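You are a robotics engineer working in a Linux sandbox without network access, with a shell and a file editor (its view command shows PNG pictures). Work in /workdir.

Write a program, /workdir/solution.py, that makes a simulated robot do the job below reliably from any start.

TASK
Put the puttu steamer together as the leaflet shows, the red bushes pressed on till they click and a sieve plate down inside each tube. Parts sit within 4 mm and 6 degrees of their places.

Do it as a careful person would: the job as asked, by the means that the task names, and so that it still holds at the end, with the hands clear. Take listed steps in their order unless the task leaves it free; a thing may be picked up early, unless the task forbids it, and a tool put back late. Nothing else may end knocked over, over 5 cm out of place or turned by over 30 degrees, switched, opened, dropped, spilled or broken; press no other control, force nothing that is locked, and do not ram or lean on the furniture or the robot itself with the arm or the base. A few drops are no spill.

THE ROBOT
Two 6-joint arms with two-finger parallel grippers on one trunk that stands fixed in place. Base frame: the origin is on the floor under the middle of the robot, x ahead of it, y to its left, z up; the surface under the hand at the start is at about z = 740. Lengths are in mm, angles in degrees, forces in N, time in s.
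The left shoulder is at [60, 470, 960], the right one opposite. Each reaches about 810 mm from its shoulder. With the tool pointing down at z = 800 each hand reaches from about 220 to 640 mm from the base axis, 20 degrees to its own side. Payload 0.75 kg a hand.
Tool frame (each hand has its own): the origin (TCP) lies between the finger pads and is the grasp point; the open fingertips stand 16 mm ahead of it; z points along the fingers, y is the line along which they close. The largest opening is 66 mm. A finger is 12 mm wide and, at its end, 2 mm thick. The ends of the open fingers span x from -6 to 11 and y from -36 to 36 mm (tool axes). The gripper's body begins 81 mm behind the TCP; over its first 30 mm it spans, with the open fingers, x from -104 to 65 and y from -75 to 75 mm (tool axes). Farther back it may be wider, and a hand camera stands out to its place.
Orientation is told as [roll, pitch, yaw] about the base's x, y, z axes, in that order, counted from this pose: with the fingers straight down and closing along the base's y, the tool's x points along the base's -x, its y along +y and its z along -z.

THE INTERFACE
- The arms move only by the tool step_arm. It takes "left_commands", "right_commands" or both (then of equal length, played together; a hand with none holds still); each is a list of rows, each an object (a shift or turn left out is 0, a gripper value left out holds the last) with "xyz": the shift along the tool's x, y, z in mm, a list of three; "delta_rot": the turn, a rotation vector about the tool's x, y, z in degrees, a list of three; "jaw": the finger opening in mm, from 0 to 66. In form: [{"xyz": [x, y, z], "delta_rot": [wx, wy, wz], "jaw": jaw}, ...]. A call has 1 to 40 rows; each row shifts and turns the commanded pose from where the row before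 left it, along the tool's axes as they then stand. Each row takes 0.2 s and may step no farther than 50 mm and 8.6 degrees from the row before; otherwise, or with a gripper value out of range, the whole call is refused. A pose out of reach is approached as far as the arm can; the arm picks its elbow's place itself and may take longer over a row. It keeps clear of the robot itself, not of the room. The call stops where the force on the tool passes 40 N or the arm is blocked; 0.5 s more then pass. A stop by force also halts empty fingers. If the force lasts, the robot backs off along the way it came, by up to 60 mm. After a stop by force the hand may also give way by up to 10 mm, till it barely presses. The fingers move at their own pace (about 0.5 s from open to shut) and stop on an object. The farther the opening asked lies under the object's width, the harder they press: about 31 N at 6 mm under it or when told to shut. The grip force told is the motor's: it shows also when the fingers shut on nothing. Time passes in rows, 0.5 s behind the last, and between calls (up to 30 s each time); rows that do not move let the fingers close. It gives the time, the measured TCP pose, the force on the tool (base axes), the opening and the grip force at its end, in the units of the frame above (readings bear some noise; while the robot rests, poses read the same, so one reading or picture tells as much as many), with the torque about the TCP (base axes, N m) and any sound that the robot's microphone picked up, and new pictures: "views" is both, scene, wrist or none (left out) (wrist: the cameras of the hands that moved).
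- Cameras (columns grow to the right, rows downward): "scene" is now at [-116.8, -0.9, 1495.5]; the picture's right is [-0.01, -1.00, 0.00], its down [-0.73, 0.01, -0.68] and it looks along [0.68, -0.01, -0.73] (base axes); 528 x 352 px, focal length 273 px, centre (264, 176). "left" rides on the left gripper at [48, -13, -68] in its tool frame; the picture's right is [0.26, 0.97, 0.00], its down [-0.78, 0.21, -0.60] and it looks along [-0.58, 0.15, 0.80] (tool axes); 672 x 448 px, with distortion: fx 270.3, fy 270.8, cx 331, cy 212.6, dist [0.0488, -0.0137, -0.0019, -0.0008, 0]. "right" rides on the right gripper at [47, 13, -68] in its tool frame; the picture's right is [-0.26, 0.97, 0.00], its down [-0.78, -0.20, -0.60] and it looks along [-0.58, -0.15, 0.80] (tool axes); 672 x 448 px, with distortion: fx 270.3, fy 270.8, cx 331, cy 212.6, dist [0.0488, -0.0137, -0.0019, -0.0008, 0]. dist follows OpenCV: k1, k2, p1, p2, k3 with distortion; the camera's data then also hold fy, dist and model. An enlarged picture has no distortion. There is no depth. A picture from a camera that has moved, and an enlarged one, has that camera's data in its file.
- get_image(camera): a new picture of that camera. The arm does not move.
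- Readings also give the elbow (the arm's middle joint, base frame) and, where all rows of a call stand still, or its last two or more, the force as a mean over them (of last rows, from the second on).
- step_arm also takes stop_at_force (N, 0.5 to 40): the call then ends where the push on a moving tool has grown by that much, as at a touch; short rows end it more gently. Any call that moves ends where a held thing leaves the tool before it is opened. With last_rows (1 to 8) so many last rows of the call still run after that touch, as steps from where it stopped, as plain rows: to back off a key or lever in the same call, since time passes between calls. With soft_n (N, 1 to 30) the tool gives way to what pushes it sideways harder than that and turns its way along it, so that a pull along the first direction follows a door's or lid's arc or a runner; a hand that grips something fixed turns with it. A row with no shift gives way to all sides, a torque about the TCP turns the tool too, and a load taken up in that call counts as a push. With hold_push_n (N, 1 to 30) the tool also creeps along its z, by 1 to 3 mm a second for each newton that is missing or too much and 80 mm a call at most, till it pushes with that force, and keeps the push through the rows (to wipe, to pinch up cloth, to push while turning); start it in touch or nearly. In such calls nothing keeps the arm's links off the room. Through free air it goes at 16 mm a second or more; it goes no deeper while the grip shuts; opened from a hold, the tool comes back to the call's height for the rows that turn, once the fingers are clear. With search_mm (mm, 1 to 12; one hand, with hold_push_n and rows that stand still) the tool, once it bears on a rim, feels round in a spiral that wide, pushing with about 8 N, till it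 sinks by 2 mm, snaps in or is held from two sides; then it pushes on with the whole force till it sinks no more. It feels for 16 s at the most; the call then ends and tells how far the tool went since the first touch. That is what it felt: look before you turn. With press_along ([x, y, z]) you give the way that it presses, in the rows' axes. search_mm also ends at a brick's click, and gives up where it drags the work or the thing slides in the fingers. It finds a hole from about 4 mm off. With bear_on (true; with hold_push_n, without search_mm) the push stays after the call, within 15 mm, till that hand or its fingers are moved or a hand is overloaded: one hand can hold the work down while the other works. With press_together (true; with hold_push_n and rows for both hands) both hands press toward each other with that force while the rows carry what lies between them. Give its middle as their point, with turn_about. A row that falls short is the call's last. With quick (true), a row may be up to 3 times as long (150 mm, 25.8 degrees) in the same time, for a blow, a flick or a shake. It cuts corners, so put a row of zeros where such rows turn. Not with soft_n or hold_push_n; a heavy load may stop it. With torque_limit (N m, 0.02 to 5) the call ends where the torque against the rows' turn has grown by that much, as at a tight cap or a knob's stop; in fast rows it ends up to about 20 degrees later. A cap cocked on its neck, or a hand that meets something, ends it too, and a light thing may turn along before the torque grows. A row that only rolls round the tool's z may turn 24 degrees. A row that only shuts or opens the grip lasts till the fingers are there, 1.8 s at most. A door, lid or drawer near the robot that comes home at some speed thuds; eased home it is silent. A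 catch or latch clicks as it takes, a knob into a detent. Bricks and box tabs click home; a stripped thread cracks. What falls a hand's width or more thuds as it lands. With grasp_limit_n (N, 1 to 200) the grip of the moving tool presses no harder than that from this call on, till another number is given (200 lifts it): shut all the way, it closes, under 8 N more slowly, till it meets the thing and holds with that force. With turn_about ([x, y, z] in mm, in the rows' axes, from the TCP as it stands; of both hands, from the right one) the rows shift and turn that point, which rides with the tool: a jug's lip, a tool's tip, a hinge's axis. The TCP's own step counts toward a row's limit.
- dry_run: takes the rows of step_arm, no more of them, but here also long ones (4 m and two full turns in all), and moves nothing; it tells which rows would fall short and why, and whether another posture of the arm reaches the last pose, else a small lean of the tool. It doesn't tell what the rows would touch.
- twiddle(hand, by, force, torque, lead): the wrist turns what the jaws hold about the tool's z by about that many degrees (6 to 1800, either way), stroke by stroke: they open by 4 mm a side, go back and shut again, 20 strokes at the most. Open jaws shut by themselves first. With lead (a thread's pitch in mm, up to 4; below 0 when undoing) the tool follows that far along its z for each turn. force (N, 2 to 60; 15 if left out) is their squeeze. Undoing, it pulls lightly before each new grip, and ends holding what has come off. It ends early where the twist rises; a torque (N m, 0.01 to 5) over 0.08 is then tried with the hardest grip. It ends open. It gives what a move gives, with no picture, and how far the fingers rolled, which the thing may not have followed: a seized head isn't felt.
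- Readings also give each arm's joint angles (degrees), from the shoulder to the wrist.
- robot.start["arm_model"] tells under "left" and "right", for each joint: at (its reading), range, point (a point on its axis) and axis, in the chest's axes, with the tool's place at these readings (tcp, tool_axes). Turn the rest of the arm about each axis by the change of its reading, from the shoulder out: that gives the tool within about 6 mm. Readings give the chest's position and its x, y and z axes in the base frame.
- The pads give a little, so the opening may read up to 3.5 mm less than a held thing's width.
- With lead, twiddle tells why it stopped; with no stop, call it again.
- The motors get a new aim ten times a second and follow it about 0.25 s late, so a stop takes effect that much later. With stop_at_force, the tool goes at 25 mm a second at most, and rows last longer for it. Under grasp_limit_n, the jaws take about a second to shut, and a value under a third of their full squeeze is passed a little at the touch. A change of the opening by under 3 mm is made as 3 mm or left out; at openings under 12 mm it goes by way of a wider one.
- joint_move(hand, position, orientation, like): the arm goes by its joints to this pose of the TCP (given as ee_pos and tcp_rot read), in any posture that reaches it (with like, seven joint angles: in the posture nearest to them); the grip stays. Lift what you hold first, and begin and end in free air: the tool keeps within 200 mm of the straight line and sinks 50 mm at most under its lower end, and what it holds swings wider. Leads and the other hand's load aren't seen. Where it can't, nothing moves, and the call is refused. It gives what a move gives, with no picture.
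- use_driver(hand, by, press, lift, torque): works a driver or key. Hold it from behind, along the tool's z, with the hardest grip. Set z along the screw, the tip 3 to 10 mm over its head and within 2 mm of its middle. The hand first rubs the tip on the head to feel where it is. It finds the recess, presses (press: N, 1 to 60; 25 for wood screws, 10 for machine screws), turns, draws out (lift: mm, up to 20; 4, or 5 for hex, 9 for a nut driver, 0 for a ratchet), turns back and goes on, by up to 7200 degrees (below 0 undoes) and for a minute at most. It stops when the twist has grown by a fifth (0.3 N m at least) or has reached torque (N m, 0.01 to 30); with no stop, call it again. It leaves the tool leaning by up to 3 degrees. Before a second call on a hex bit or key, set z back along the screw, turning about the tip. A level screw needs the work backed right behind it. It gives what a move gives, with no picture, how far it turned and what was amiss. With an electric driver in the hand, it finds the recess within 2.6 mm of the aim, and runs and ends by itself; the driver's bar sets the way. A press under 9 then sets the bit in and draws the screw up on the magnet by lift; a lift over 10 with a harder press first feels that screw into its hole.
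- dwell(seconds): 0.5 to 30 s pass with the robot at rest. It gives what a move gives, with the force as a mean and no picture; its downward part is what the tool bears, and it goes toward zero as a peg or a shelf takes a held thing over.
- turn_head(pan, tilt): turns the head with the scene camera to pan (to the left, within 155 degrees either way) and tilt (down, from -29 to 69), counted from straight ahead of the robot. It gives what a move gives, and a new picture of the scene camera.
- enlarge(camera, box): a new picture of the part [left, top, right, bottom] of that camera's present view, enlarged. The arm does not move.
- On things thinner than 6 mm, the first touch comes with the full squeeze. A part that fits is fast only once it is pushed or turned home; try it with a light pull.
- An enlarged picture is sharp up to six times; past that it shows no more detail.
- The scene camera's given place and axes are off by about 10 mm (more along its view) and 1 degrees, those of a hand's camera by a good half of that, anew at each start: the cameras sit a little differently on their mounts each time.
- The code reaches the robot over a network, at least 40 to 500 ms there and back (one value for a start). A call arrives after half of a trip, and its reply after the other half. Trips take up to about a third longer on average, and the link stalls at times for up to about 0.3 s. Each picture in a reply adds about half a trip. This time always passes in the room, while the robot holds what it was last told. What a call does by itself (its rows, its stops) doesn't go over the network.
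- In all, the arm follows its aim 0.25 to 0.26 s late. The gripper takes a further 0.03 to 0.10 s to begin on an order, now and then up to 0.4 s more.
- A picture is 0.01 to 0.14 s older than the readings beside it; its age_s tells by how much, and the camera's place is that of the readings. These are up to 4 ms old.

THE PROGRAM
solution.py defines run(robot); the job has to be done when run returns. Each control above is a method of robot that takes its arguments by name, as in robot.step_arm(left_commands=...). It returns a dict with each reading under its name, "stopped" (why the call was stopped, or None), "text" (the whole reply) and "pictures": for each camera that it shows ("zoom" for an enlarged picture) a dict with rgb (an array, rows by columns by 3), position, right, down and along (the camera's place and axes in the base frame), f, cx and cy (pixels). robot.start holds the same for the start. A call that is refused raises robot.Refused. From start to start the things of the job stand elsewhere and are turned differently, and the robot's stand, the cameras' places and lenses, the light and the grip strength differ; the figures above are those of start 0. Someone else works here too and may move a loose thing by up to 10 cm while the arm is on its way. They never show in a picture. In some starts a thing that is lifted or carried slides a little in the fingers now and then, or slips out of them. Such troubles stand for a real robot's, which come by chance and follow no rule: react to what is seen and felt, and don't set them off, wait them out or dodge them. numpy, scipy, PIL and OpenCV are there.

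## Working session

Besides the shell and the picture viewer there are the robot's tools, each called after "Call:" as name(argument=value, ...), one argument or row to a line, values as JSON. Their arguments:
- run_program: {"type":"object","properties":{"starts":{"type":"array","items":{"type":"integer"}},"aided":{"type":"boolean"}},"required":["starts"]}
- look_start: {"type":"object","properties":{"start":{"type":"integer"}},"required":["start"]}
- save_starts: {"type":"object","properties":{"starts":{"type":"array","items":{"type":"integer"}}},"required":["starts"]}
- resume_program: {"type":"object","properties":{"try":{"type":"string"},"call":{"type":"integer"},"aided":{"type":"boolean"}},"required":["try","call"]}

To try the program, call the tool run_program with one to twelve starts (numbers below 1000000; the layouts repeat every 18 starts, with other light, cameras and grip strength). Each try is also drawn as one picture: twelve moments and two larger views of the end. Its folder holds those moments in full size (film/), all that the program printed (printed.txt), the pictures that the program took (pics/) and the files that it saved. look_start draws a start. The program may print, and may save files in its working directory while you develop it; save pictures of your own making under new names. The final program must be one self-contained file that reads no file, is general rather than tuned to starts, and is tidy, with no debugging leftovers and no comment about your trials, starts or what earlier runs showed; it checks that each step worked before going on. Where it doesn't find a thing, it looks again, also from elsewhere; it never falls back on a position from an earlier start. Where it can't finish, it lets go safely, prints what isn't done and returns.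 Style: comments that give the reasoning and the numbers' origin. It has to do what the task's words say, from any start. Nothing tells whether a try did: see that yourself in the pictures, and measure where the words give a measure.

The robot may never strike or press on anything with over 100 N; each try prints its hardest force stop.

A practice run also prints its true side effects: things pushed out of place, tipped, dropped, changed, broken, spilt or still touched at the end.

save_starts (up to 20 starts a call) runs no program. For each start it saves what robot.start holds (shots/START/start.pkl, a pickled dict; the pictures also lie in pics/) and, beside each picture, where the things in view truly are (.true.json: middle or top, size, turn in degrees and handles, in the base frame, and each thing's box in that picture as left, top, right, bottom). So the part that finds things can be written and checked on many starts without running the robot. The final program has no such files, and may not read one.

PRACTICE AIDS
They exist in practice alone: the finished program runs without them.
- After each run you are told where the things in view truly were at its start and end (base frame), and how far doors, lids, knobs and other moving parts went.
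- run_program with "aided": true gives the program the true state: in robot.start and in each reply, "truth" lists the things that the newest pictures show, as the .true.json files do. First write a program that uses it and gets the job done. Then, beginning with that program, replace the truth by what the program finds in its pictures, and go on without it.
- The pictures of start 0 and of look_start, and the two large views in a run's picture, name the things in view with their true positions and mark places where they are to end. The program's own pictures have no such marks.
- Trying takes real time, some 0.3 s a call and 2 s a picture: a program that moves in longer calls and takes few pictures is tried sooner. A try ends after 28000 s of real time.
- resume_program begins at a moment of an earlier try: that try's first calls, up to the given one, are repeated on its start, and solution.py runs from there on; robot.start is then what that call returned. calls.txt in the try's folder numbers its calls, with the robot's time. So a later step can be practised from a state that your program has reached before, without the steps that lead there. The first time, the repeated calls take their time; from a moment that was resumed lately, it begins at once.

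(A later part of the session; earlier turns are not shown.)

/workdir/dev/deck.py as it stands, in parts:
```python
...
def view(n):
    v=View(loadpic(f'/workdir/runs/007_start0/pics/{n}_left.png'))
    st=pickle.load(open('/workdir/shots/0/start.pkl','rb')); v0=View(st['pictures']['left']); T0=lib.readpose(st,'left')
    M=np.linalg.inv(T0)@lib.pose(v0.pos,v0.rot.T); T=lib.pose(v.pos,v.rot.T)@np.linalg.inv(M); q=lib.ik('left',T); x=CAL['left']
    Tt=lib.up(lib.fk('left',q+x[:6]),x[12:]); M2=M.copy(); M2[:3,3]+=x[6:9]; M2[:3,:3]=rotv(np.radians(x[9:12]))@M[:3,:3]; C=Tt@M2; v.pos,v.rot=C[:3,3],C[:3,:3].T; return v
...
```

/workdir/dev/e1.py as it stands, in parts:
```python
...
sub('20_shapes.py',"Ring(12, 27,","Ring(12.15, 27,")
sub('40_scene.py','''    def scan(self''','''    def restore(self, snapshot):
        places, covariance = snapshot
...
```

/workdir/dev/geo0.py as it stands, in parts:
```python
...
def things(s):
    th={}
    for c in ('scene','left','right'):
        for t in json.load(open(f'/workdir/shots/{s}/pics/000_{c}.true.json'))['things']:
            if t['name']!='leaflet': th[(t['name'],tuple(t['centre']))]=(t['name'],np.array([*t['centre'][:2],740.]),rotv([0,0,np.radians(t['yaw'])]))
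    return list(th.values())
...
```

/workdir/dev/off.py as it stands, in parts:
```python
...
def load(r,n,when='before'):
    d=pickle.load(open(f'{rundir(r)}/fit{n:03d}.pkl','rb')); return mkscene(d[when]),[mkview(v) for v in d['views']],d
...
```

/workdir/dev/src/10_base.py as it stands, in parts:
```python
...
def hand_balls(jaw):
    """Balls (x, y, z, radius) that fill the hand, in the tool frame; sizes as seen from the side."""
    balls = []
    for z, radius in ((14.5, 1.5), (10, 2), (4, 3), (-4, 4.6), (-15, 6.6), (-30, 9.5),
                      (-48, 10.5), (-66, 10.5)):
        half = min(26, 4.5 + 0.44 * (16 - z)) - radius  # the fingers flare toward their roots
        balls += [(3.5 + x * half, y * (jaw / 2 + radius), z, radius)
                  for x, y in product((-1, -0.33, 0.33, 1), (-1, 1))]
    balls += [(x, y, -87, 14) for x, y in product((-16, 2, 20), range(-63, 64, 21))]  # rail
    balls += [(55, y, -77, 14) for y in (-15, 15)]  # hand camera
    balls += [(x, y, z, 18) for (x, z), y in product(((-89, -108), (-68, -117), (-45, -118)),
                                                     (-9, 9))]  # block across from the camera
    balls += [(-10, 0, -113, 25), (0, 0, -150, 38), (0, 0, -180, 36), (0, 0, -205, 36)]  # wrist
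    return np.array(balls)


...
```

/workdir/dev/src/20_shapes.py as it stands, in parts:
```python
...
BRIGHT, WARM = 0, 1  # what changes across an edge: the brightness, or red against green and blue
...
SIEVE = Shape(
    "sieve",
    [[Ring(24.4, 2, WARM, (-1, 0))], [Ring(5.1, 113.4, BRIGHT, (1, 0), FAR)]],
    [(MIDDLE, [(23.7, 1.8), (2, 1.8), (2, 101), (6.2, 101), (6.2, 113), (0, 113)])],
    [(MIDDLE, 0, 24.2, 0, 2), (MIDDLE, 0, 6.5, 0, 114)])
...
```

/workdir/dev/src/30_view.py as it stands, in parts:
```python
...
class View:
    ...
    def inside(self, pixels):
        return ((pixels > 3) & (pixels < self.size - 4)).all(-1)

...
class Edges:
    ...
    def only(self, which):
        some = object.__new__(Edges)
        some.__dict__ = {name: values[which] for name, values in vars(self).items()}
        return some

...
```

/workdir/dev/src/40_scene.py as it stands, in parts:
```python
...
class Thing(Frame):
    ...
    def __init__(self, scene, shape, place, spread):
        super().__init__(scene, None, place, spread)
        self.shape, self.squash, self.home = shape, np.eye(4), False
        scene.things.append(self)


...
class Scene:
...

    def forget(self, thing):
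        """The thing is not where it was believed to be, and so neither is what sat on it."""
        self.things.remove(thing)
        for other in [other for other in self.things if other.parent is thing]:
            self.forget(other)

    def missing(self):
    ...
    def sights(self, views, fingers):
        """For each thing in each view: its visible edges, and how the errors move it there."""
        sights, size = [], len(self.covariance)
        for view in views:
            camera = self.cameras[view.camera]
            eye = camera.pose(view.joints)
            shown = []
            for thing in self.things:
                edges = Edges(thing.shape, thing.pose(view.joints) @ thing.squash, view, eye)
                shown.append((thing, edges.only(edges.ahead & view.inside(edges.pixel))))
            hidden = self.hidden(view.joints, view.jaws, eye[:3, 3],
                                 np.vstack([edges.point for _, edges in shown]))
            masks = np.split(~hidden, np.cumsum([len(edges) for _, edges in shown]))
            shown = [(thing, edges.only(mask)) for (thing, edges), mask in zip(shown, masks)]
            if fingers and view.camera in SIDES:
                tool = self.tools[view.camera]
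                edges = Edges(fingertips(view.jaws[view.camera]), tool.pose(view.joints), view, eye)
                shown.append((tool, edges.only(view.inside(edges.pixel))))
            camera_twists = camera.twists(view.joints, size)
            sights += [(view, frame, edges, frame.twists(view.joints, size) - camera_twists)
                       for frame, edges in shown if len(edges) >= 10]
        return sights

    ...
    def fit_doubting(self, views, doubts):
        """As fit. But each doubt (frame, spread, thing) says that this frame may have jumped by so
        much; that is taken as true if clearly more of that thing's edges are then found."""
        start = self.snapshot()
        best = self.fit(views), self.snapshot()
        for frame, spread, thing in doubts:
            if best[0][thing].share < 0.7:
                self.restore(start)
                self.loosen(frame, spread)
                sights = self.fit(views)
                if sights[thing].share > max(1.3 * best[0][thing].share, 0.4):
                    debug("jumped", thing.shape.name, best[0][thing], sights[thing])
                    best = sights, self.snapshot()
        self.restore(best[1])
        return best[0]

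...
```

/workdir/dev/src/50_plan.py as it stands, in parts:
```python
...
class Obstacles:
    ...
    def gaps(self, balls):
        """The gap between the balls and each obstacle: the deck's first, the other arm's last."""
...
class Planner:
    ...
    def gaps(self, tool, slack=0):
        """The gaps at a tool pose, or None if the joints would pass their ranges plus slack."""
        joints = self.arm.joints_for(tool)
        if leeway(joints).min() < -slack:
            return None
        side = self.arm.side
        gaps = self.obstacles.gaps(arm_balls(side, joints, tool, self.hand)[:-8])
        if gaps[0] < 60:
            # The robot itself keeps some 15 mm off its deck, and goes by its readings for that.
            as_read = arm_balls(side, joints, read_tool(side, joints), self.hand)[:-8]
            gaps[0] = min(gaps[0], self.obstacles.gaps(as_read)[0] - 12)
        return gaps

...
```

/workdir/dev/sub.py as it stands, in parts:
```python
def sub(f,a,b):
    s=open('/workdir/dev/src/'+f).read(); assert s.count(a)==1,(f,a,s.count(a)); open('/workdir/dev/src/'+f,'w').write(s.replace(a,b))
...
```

View /workdir/pics/a.png

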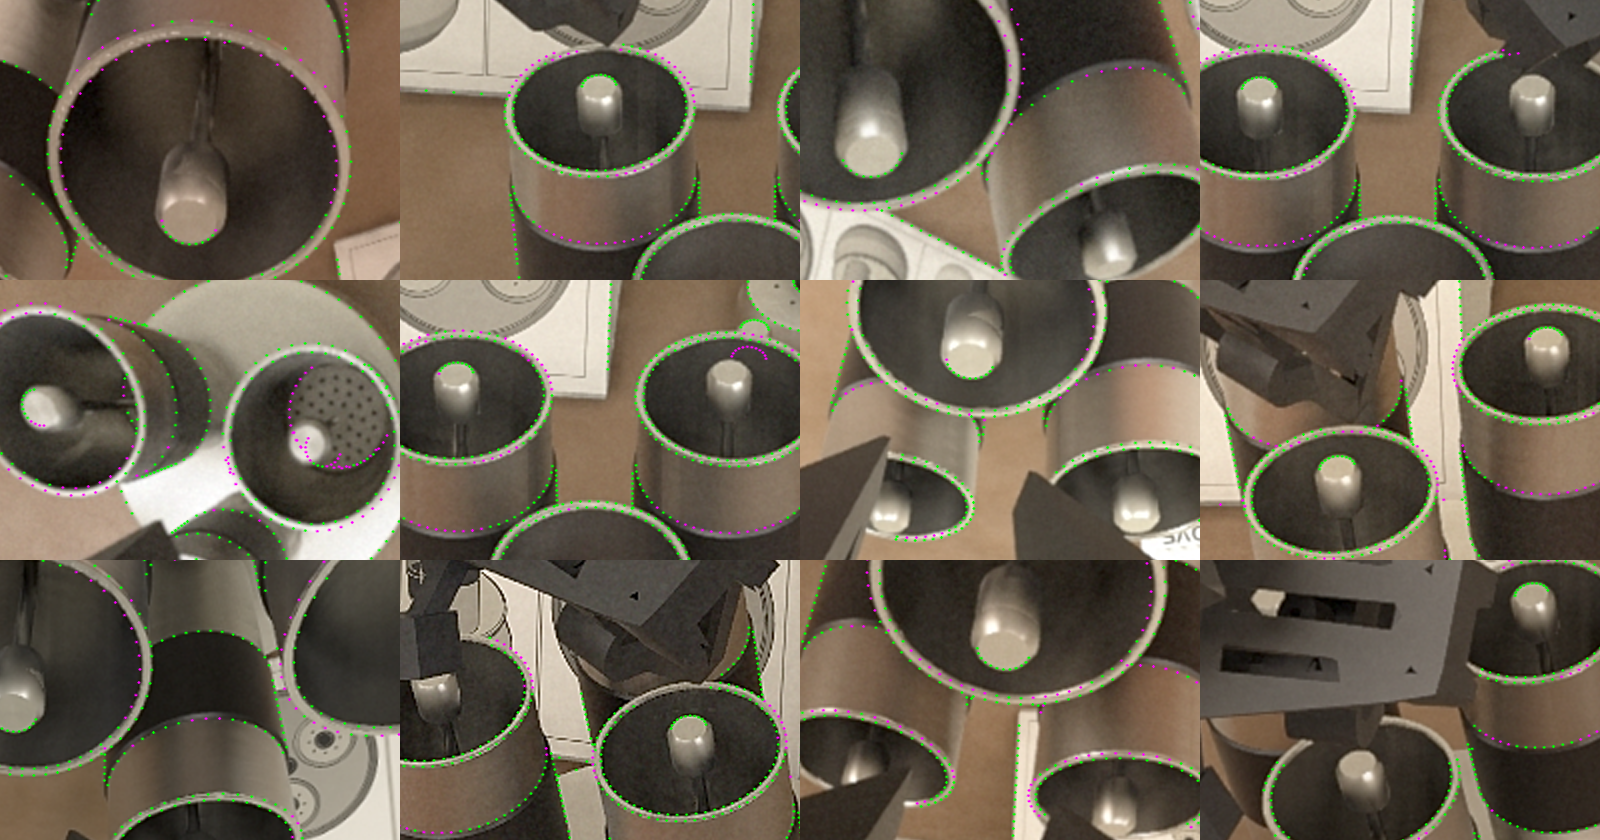

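```bash
cd /workdir/dev; grep -H "TROUBLE\|left the tool\|thud" ../runs/0{19,20,21,22,24,25}_*/debug.txt 2>/dev/null | grep -v "neither\|not found" | cut -c9-150 | head -40; python3 - <<'E'
import pickle
L=pickle.load(open('/workdir/runs/025_start5/log.pkl','rb')); last=None
for e in L:
    if e[0]=='truth' and e[1]<135:
        for t in e[2]:
            if t['name']=='nozzle lid':
                k=(tuple(t['centre']),t.get('turn'),t.get('yaw'))
                if k!=last: print(e[1],{a:b for a,b in t.items() if a not in('box','handles')}); last=k
E
```

```text
024_start0/debug.txt:[203] TROUBLE the fingers met something over the bush
024_start0/debug.txt:[257] TROUBLE the bush stays 18 mm over its place
024_start0/debug.txt:[330] TROUBLE the bush is not where it was
024_start1/debug.txt:[1035] TROUBLE no free way for the right arm
024_start1/debug.txt:[1057] >> heard: thud
024_start3/debug.txt:[646] TROUBLE the tube stays 13 mm over its place
024_start3/debug.txt:[671] TROUBLE the tube stays 12 mm over its place
024_start3/debug.txt:[697] TROUBLE the tube stays 17 mm over its place
024_start3/debug.txt:[906] >> stopped in row 1 (right hand): the held thing left the tool; the commanded pose is now the measured one
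024_start3/debug.txt:[906] TROUBLE the right arm stopped: stopped in row 1 (right hand): the held thing left the tool; the commanded pose is n
024_start4/debug.txt:[219] TROUBLE the bush stays 12 mm over its place
024_start4/debug.txt:[829] TROUBLE the sieve is not where it was
024_start4/debug.txt:[897] TROUBLE the sieve is not where it was
024_start4/debug.txt:[1104] TROUBLE the sieve is not where it was
025_start10/debug.txt:[896] TROUBLE the sieve does not sit right
025_start10/debug.txt:[915] TROUBLE the sieve is not where it was
025_start5/debug.txt:[106] TROUBLE the lid is not where it was
1 {'name': 'nozzle lid', 'centre': [560.0, 285.0, 762.0], 'size': [170.0, 170.0, 44.0], 'yaw': -70.0, 'tilt': 0, 'foot_top_z': [740.0, 784.0]}
102 {'name': 'nozzle lid', 'centre': [565.0, 288.0, 762.0], 'size': [170.0, 170.0, 44.0], 'yaw': -70.0, 'tilt': 0, 'foot_top_z': [740.0, 784.0]}
103 {'name': 'nozzle lid', 'centre': [640.0, 337.0, 762.0], 'size': [170.0, 170.0, 44.0], 'yaw': -66.0, 'tilt': 0, 'foot_top_z': [740.0, 784.0]}
```

```bash
cd /workdir/dev; python3 brief.py 024_start1 | tail -7 | cut -c1-260; grep -n "\[105[0-9]\]\|\[106[0-9]\]" ../runs/024_start1/track.txt | cut -c1-150| head -20; python3 brief.py 024_start4 | cut -c1-260 | tail -14;  python3 brief.py 024_start0 | cut -c1-260 | head -8
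```

```text
786 sieve(360,-60) c4.7 l24 |65 2.1 0/0 1 |66 1.5 0/0 1 |67 1.5 1/2 .81 R2.2 |68 1.5 0/0 -
865 sieve(432,-210) c7.7 r24>T |69 1.6 0/0 1 |70 2.5 0/0 1 |71 3.0 0/0 1 R-0.2 |72 1.9 0/0 1
926 sieve(269,90) c1.7 l12 |73 1.9 0/0 1 |74 2.4 0/0 1 |75 2.6 2/1 .49 R2.8 |76 1.5 0/0 .62
1003 sieve(629,-76) c11.4 r45>T |77 1.0 0/1 1 |78 1.1 0/1 1 !!no free way for the right arm |79 2.0 1/1 .47 R89.8 THUD |80 2.4 0/0 -
1067 cap(265,-14) c1.8 l24 |81 2.4 0/0 .96 |82 2.1 0/0 .81 |83 2.5 2/1 .53 R1.1 |84 2.1 0/0 .88
1135 cap(280,-150) c4.3 l35 |85 2.3 0/0 .98 |86 2.6 1/1 .75 |87 1.6 2/4 .32 R1.1 |88 2.4 0/0 .77
1200 cap(233,-296) c3.8 r35 |89 2.1 0/0 .91 |90 2.4 0/0 .79 |91 3.1 1/1 .74 R0.7 |92 2.8 0/0 .87
620:[1050]    z=952.1 e [-0.2  0.4  0.8] droop [-0.07 -1.87 -0.51  0.25 -0.25 -0.24] F 0.8 w 11.5
621:[1051]    z=949.6 e [ 0.4 -0.6  2.5] droop [-0.07 -1.84 -0.45  0.22 -0.29 -0.26] F 2.5 w 11.5
622:[1052]    z=947.1 e [ 0.9 -1.1  2.5] droop [-0.08 -1.8  -0.41  0.17 -0.27 -0.27] F 2.6 w 11.5
623:[1053]    z=944.6 e [ 0.4 -1.3  1. ] droop [-0.07 -1.76 -0.44  0.09 -0.2  -0.26] F 2.8 w 11.5
624:[1054]    z=942.1 e [-0.3 -0.8  0.1] droop [-0.08 -1.71 -0.53  0.04 -0.13 -0.22] F 2.8 w 11.5
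625:[1055]    z=934.7 e [ 0.5 -0.6  2.2] droop [-0.07 -1.64 -0.54 -0.02 -0.08 -0.16] F 2.4 w 11.5
626:[1056]    z=926.7 e [-0.   0.9  4.8] droop [-0.08 -1.53 -0.49  0.03 -0.15 -0.14] F 2.8 w 11.5
627:[1058]    z=1048.8 e [-1.1  0.2 -4.3] droop [-0.08 -1.52 -0.83  0.11 -0.05 -0.25] F -4.8 w 26.5
628:[1059]    z=1052.8 e [-0.   0.4 -0.5] droop [-0.08 -1.56 -0.78  0.18 -0.15 -0.38] F -4.2 w 26.5
629:[1060]    z=1060.8 e [ 0.2 -0.7 -0.2] droop [-0.08 -1.57 -0.79  0.06 -0.08 -0.31] F -3.1 w 26.5
630:[1061]    z=1076.8 e [ 0.1 -0.7 -1.3] droop [-0.06 -1.51 -0.98 -0.04  0.15 -0.19] F -3.4 w 26.5
631:[1062]    z=1094.8 e [-0.6 -0.2  2.3] droop [-0.06 -1.39 -0.96 -0.1   0.1  -0.03] F -4.0 w 26.5
465 tube(598,-253) c0.7 r24 |46 1.1 0/0 .76 |47 1.2 0/0 .63 |48 0.6 3/3 .62 R1.5 |49 0.6 0/0 .71
536 tube(529,-114) c2.3 r35 |50 0.3 0/0 .82 |51 0.1 0/0 .65 |52 0.7 3/3 .63 R0.0 |53 0.6 0/0 .57
611 tube(688,-279) c2.1 r35 |54 0.7 0/0 .81 |55 1.8 0/0 .60 |56 0.7 3/1 .53 R0.8 |57 1.4 0/2 .44
688 sieve(436,-106) c4.8 r24 |58 0.4 0/0 1 |59 1.2 0/0 1 |60 1.9 2/1 .96 R27.2 |61 0.5 0/0 -
760 sieve(483,-276) c13.4 r35>T |62 1.6 0/0 1 |63 1.2 0/1 1 |64 0.4 1/0 .98 R-0.3 |65 0.8 0/0 -
823 sieve(510,0) c5.9 l24 |66 0.8 0/0 - !!the sieve is not where it was [detect left sieve 1.0 [509.   1.]]
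891 sieve(509,1) c7.5 l24 |80 0.2 0/0 - !!the sieve is not where it was [detect left sieve 1.0 [509.   1.]]
959 sieve(328,-353) c13.0 r45>T |94 1.6 0/0 1 |95 2.6 0/1 1 |96 0.4 0/1 1 R-0.3 |97 1.0 0/0 1
1022 sieve(271,211) c2.0 l12 |98 1.2 0/0 .98 |99 1.3 0/0 1 |100 1.3 1/0 .82 R3.4 |101 0.9 0/0 .26
1098 sieve(509,0) c6.0 r24 |102 0.4 0/0 - !!the sieve is not where it was [detect right sieve 1.0 [507.  -2.]]
1171 sieve(509,-1) c6.8 r24 |117 0.6 0/0 1 |118 0.1 0/0 1 |119 1.4 2/2 .68 R40.8 |120 1.0 0/1 -
1240 cap(316,-121) c1.2 r24 |121 1.0 0/0 .91 |122 1.1 0/0 .74 |123 1.2 1/2 .60 R1.3 |124 0.8 0/0 .92
1306 cap(391,-269) c2.2 r35 |125 0.4 0/0 .91 |126 1.5 0/0 .81 |127 0.2 1/1 .65 R0.9 |128 0.6 0/0 .88
1371 cap(249,-231) c1.8 r24 |129 1.5 0/0 .97 |130 1.5 0/0 .79 |131 1.3 1/1 .71 R-0.5 |132 0.9 0/0 .87
== 024_start0
[detect left bush 1.0 [234. 172.]]
113 lid(441,243) c1.4 l24 |26 0.5 0/0 .95 |27 0.5 0/1 .63 |28 0.7 2/2 .68 R-0.5 |29 0.5 0/0 .94
184 bush(268,49) c11.4 l24 |30 0.3 0/0 .89 !!the fingers met something over the bush
210 bush(234,172) c11.4 l35 |31 0.9 0/0 .72 |32 0.4 0/1 .67 |33 0.6 1/1 .44 R18.0 !!the bush stays 18 mm over its place |34 1.1 0/0 .47 R1.4 |35 2.3 0/1 .78 |36 1.6 0/1 .70 SNAP |37 1.4 0/1 .49
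324 bush(268,49) c6.9 r12 |38 52.3 0/0 .00 !!the bush is not where it was [detect scene bush 1.0 [308.  14.]]
349 bush(308,15) c6.8 r12 |41 1.2 0/0 .82 |42 1.3 0/1 .71 |43 1.4 1/1 .53 R10.5 |44 1.2 0/1 .69 |45 1.1 0/1 .73 SNAP |46 2.0 0/1 .54
443 bush(270,405) c10.4 l24 |47 1.6 0/0 .82 |48 1.5 0/0 .72 |49 1.0 1/1 .60 R1.5 |50 1.7 0/1 .67 |51 1.7 0/1 .77 SNAP |52 1.5 0/1 .45
```

```bash
cd /workdir/dev; cat sub.py; cp -r src src_025; python3 - <<'E'
from sub import *
# --- base
sub('10_base','balls += [(55, y, -77, 14) for y in (-15, 15)]  # hand camera','balls += [(53, y, -81, 14) for y in (-15, 15)]  # hand camera')
# --- scene
sub('40_scene','''        self.shape, self.squash, self.home = shape, np.eye(4), False
''','''        self.shape, self.squash = shape, np.eye(4)
        self.clicked = self.home = False
''')
sub('40_scene','''    def forget(self, thing):
        """The thing is not where it was believed to be, and so neither is what sat on it."""
        self.things.remove(thing)
        for other in [other for other in self.things if other.parent is thing]:
            self.forget(other)
''','''    def seated(self):
        return [thing for thing in self.things if isinstance(thing.parent, Thing)]

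    def on(self, thing):
        return [other for other in self.things if other.parent is thing]

    def forget(self, thing):
        """The thing is not where it was believed to be, and so neither is what sat on it."""
        self.things.remove(thing)
        for other in self.on(thing):
            self.forget(other)
''')
sub('40_scene','''                shown.append((thing, edges.only(edges.ahead & view.inside(edges.pixel))))
''','''                if thing.shape is SIEVE and isinstance(thing.parent, Thing):
                    edges = edges.only(edges.cue == BRIGHT)  # its plate shows only against the table
                shown.append((thing, edges.only(edges.ahead & view.inside(edges.pixel))))
''')
sub('40_scene','''                if sights[thing].share > max(1.3 * best[0][thing].share, 0.4):
''','''                if sights[thing].share > 0.4 and sights[thing].found > 1.3 * best[0][thing].found + 5:
''')
# --- plan
sub('50_plan','''            # The robot itself keeps some 15 mm off its deck, and goes by its readings for that.''','''            # The robot itself keeps up to 10 mm off its deck, and goes by its readings for that.''')
sub('50_plan','self.obstacles.gaps(as_read)[0] - 12)','self.obstacles.gaps(as_read)[0] - 10)')
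E
```

```text
def sub(f,a,b):
    s=open('/workdir/dev/src/'+f).read(); assert s.count(a)==1,(f,a,s.count(a)); open('/workdir/dev/src/'+f,'w').write(s.replace(a,b))
def between(f,a,b,new):
    s=open('/workdir/dev/src/'+f).read(); i=s.index(a); j=s.index(b,i) if b else len(s); open('/workdir/dev/src/'+f,'w').write(s[:i]+new+s[j:])Traceback (most recent call last):
  File "<stdin>", line 3, in <module>
  File "/workdir/dev/sub.py", line 2, in sub
    s=open('/workdir/dev/src/'+f).read(); assert s.count(a)==1,(f,a,s.count(a)); open('/workdir/dev/src/'+f,'w').write(s.replace(a,b))
      ~~~~^^^^^^^^^^^^^^^^^^^^^^^
FileNotFoundError: [Errno 2] No such file or directory: '/workdir/dev/src/10_base'
```

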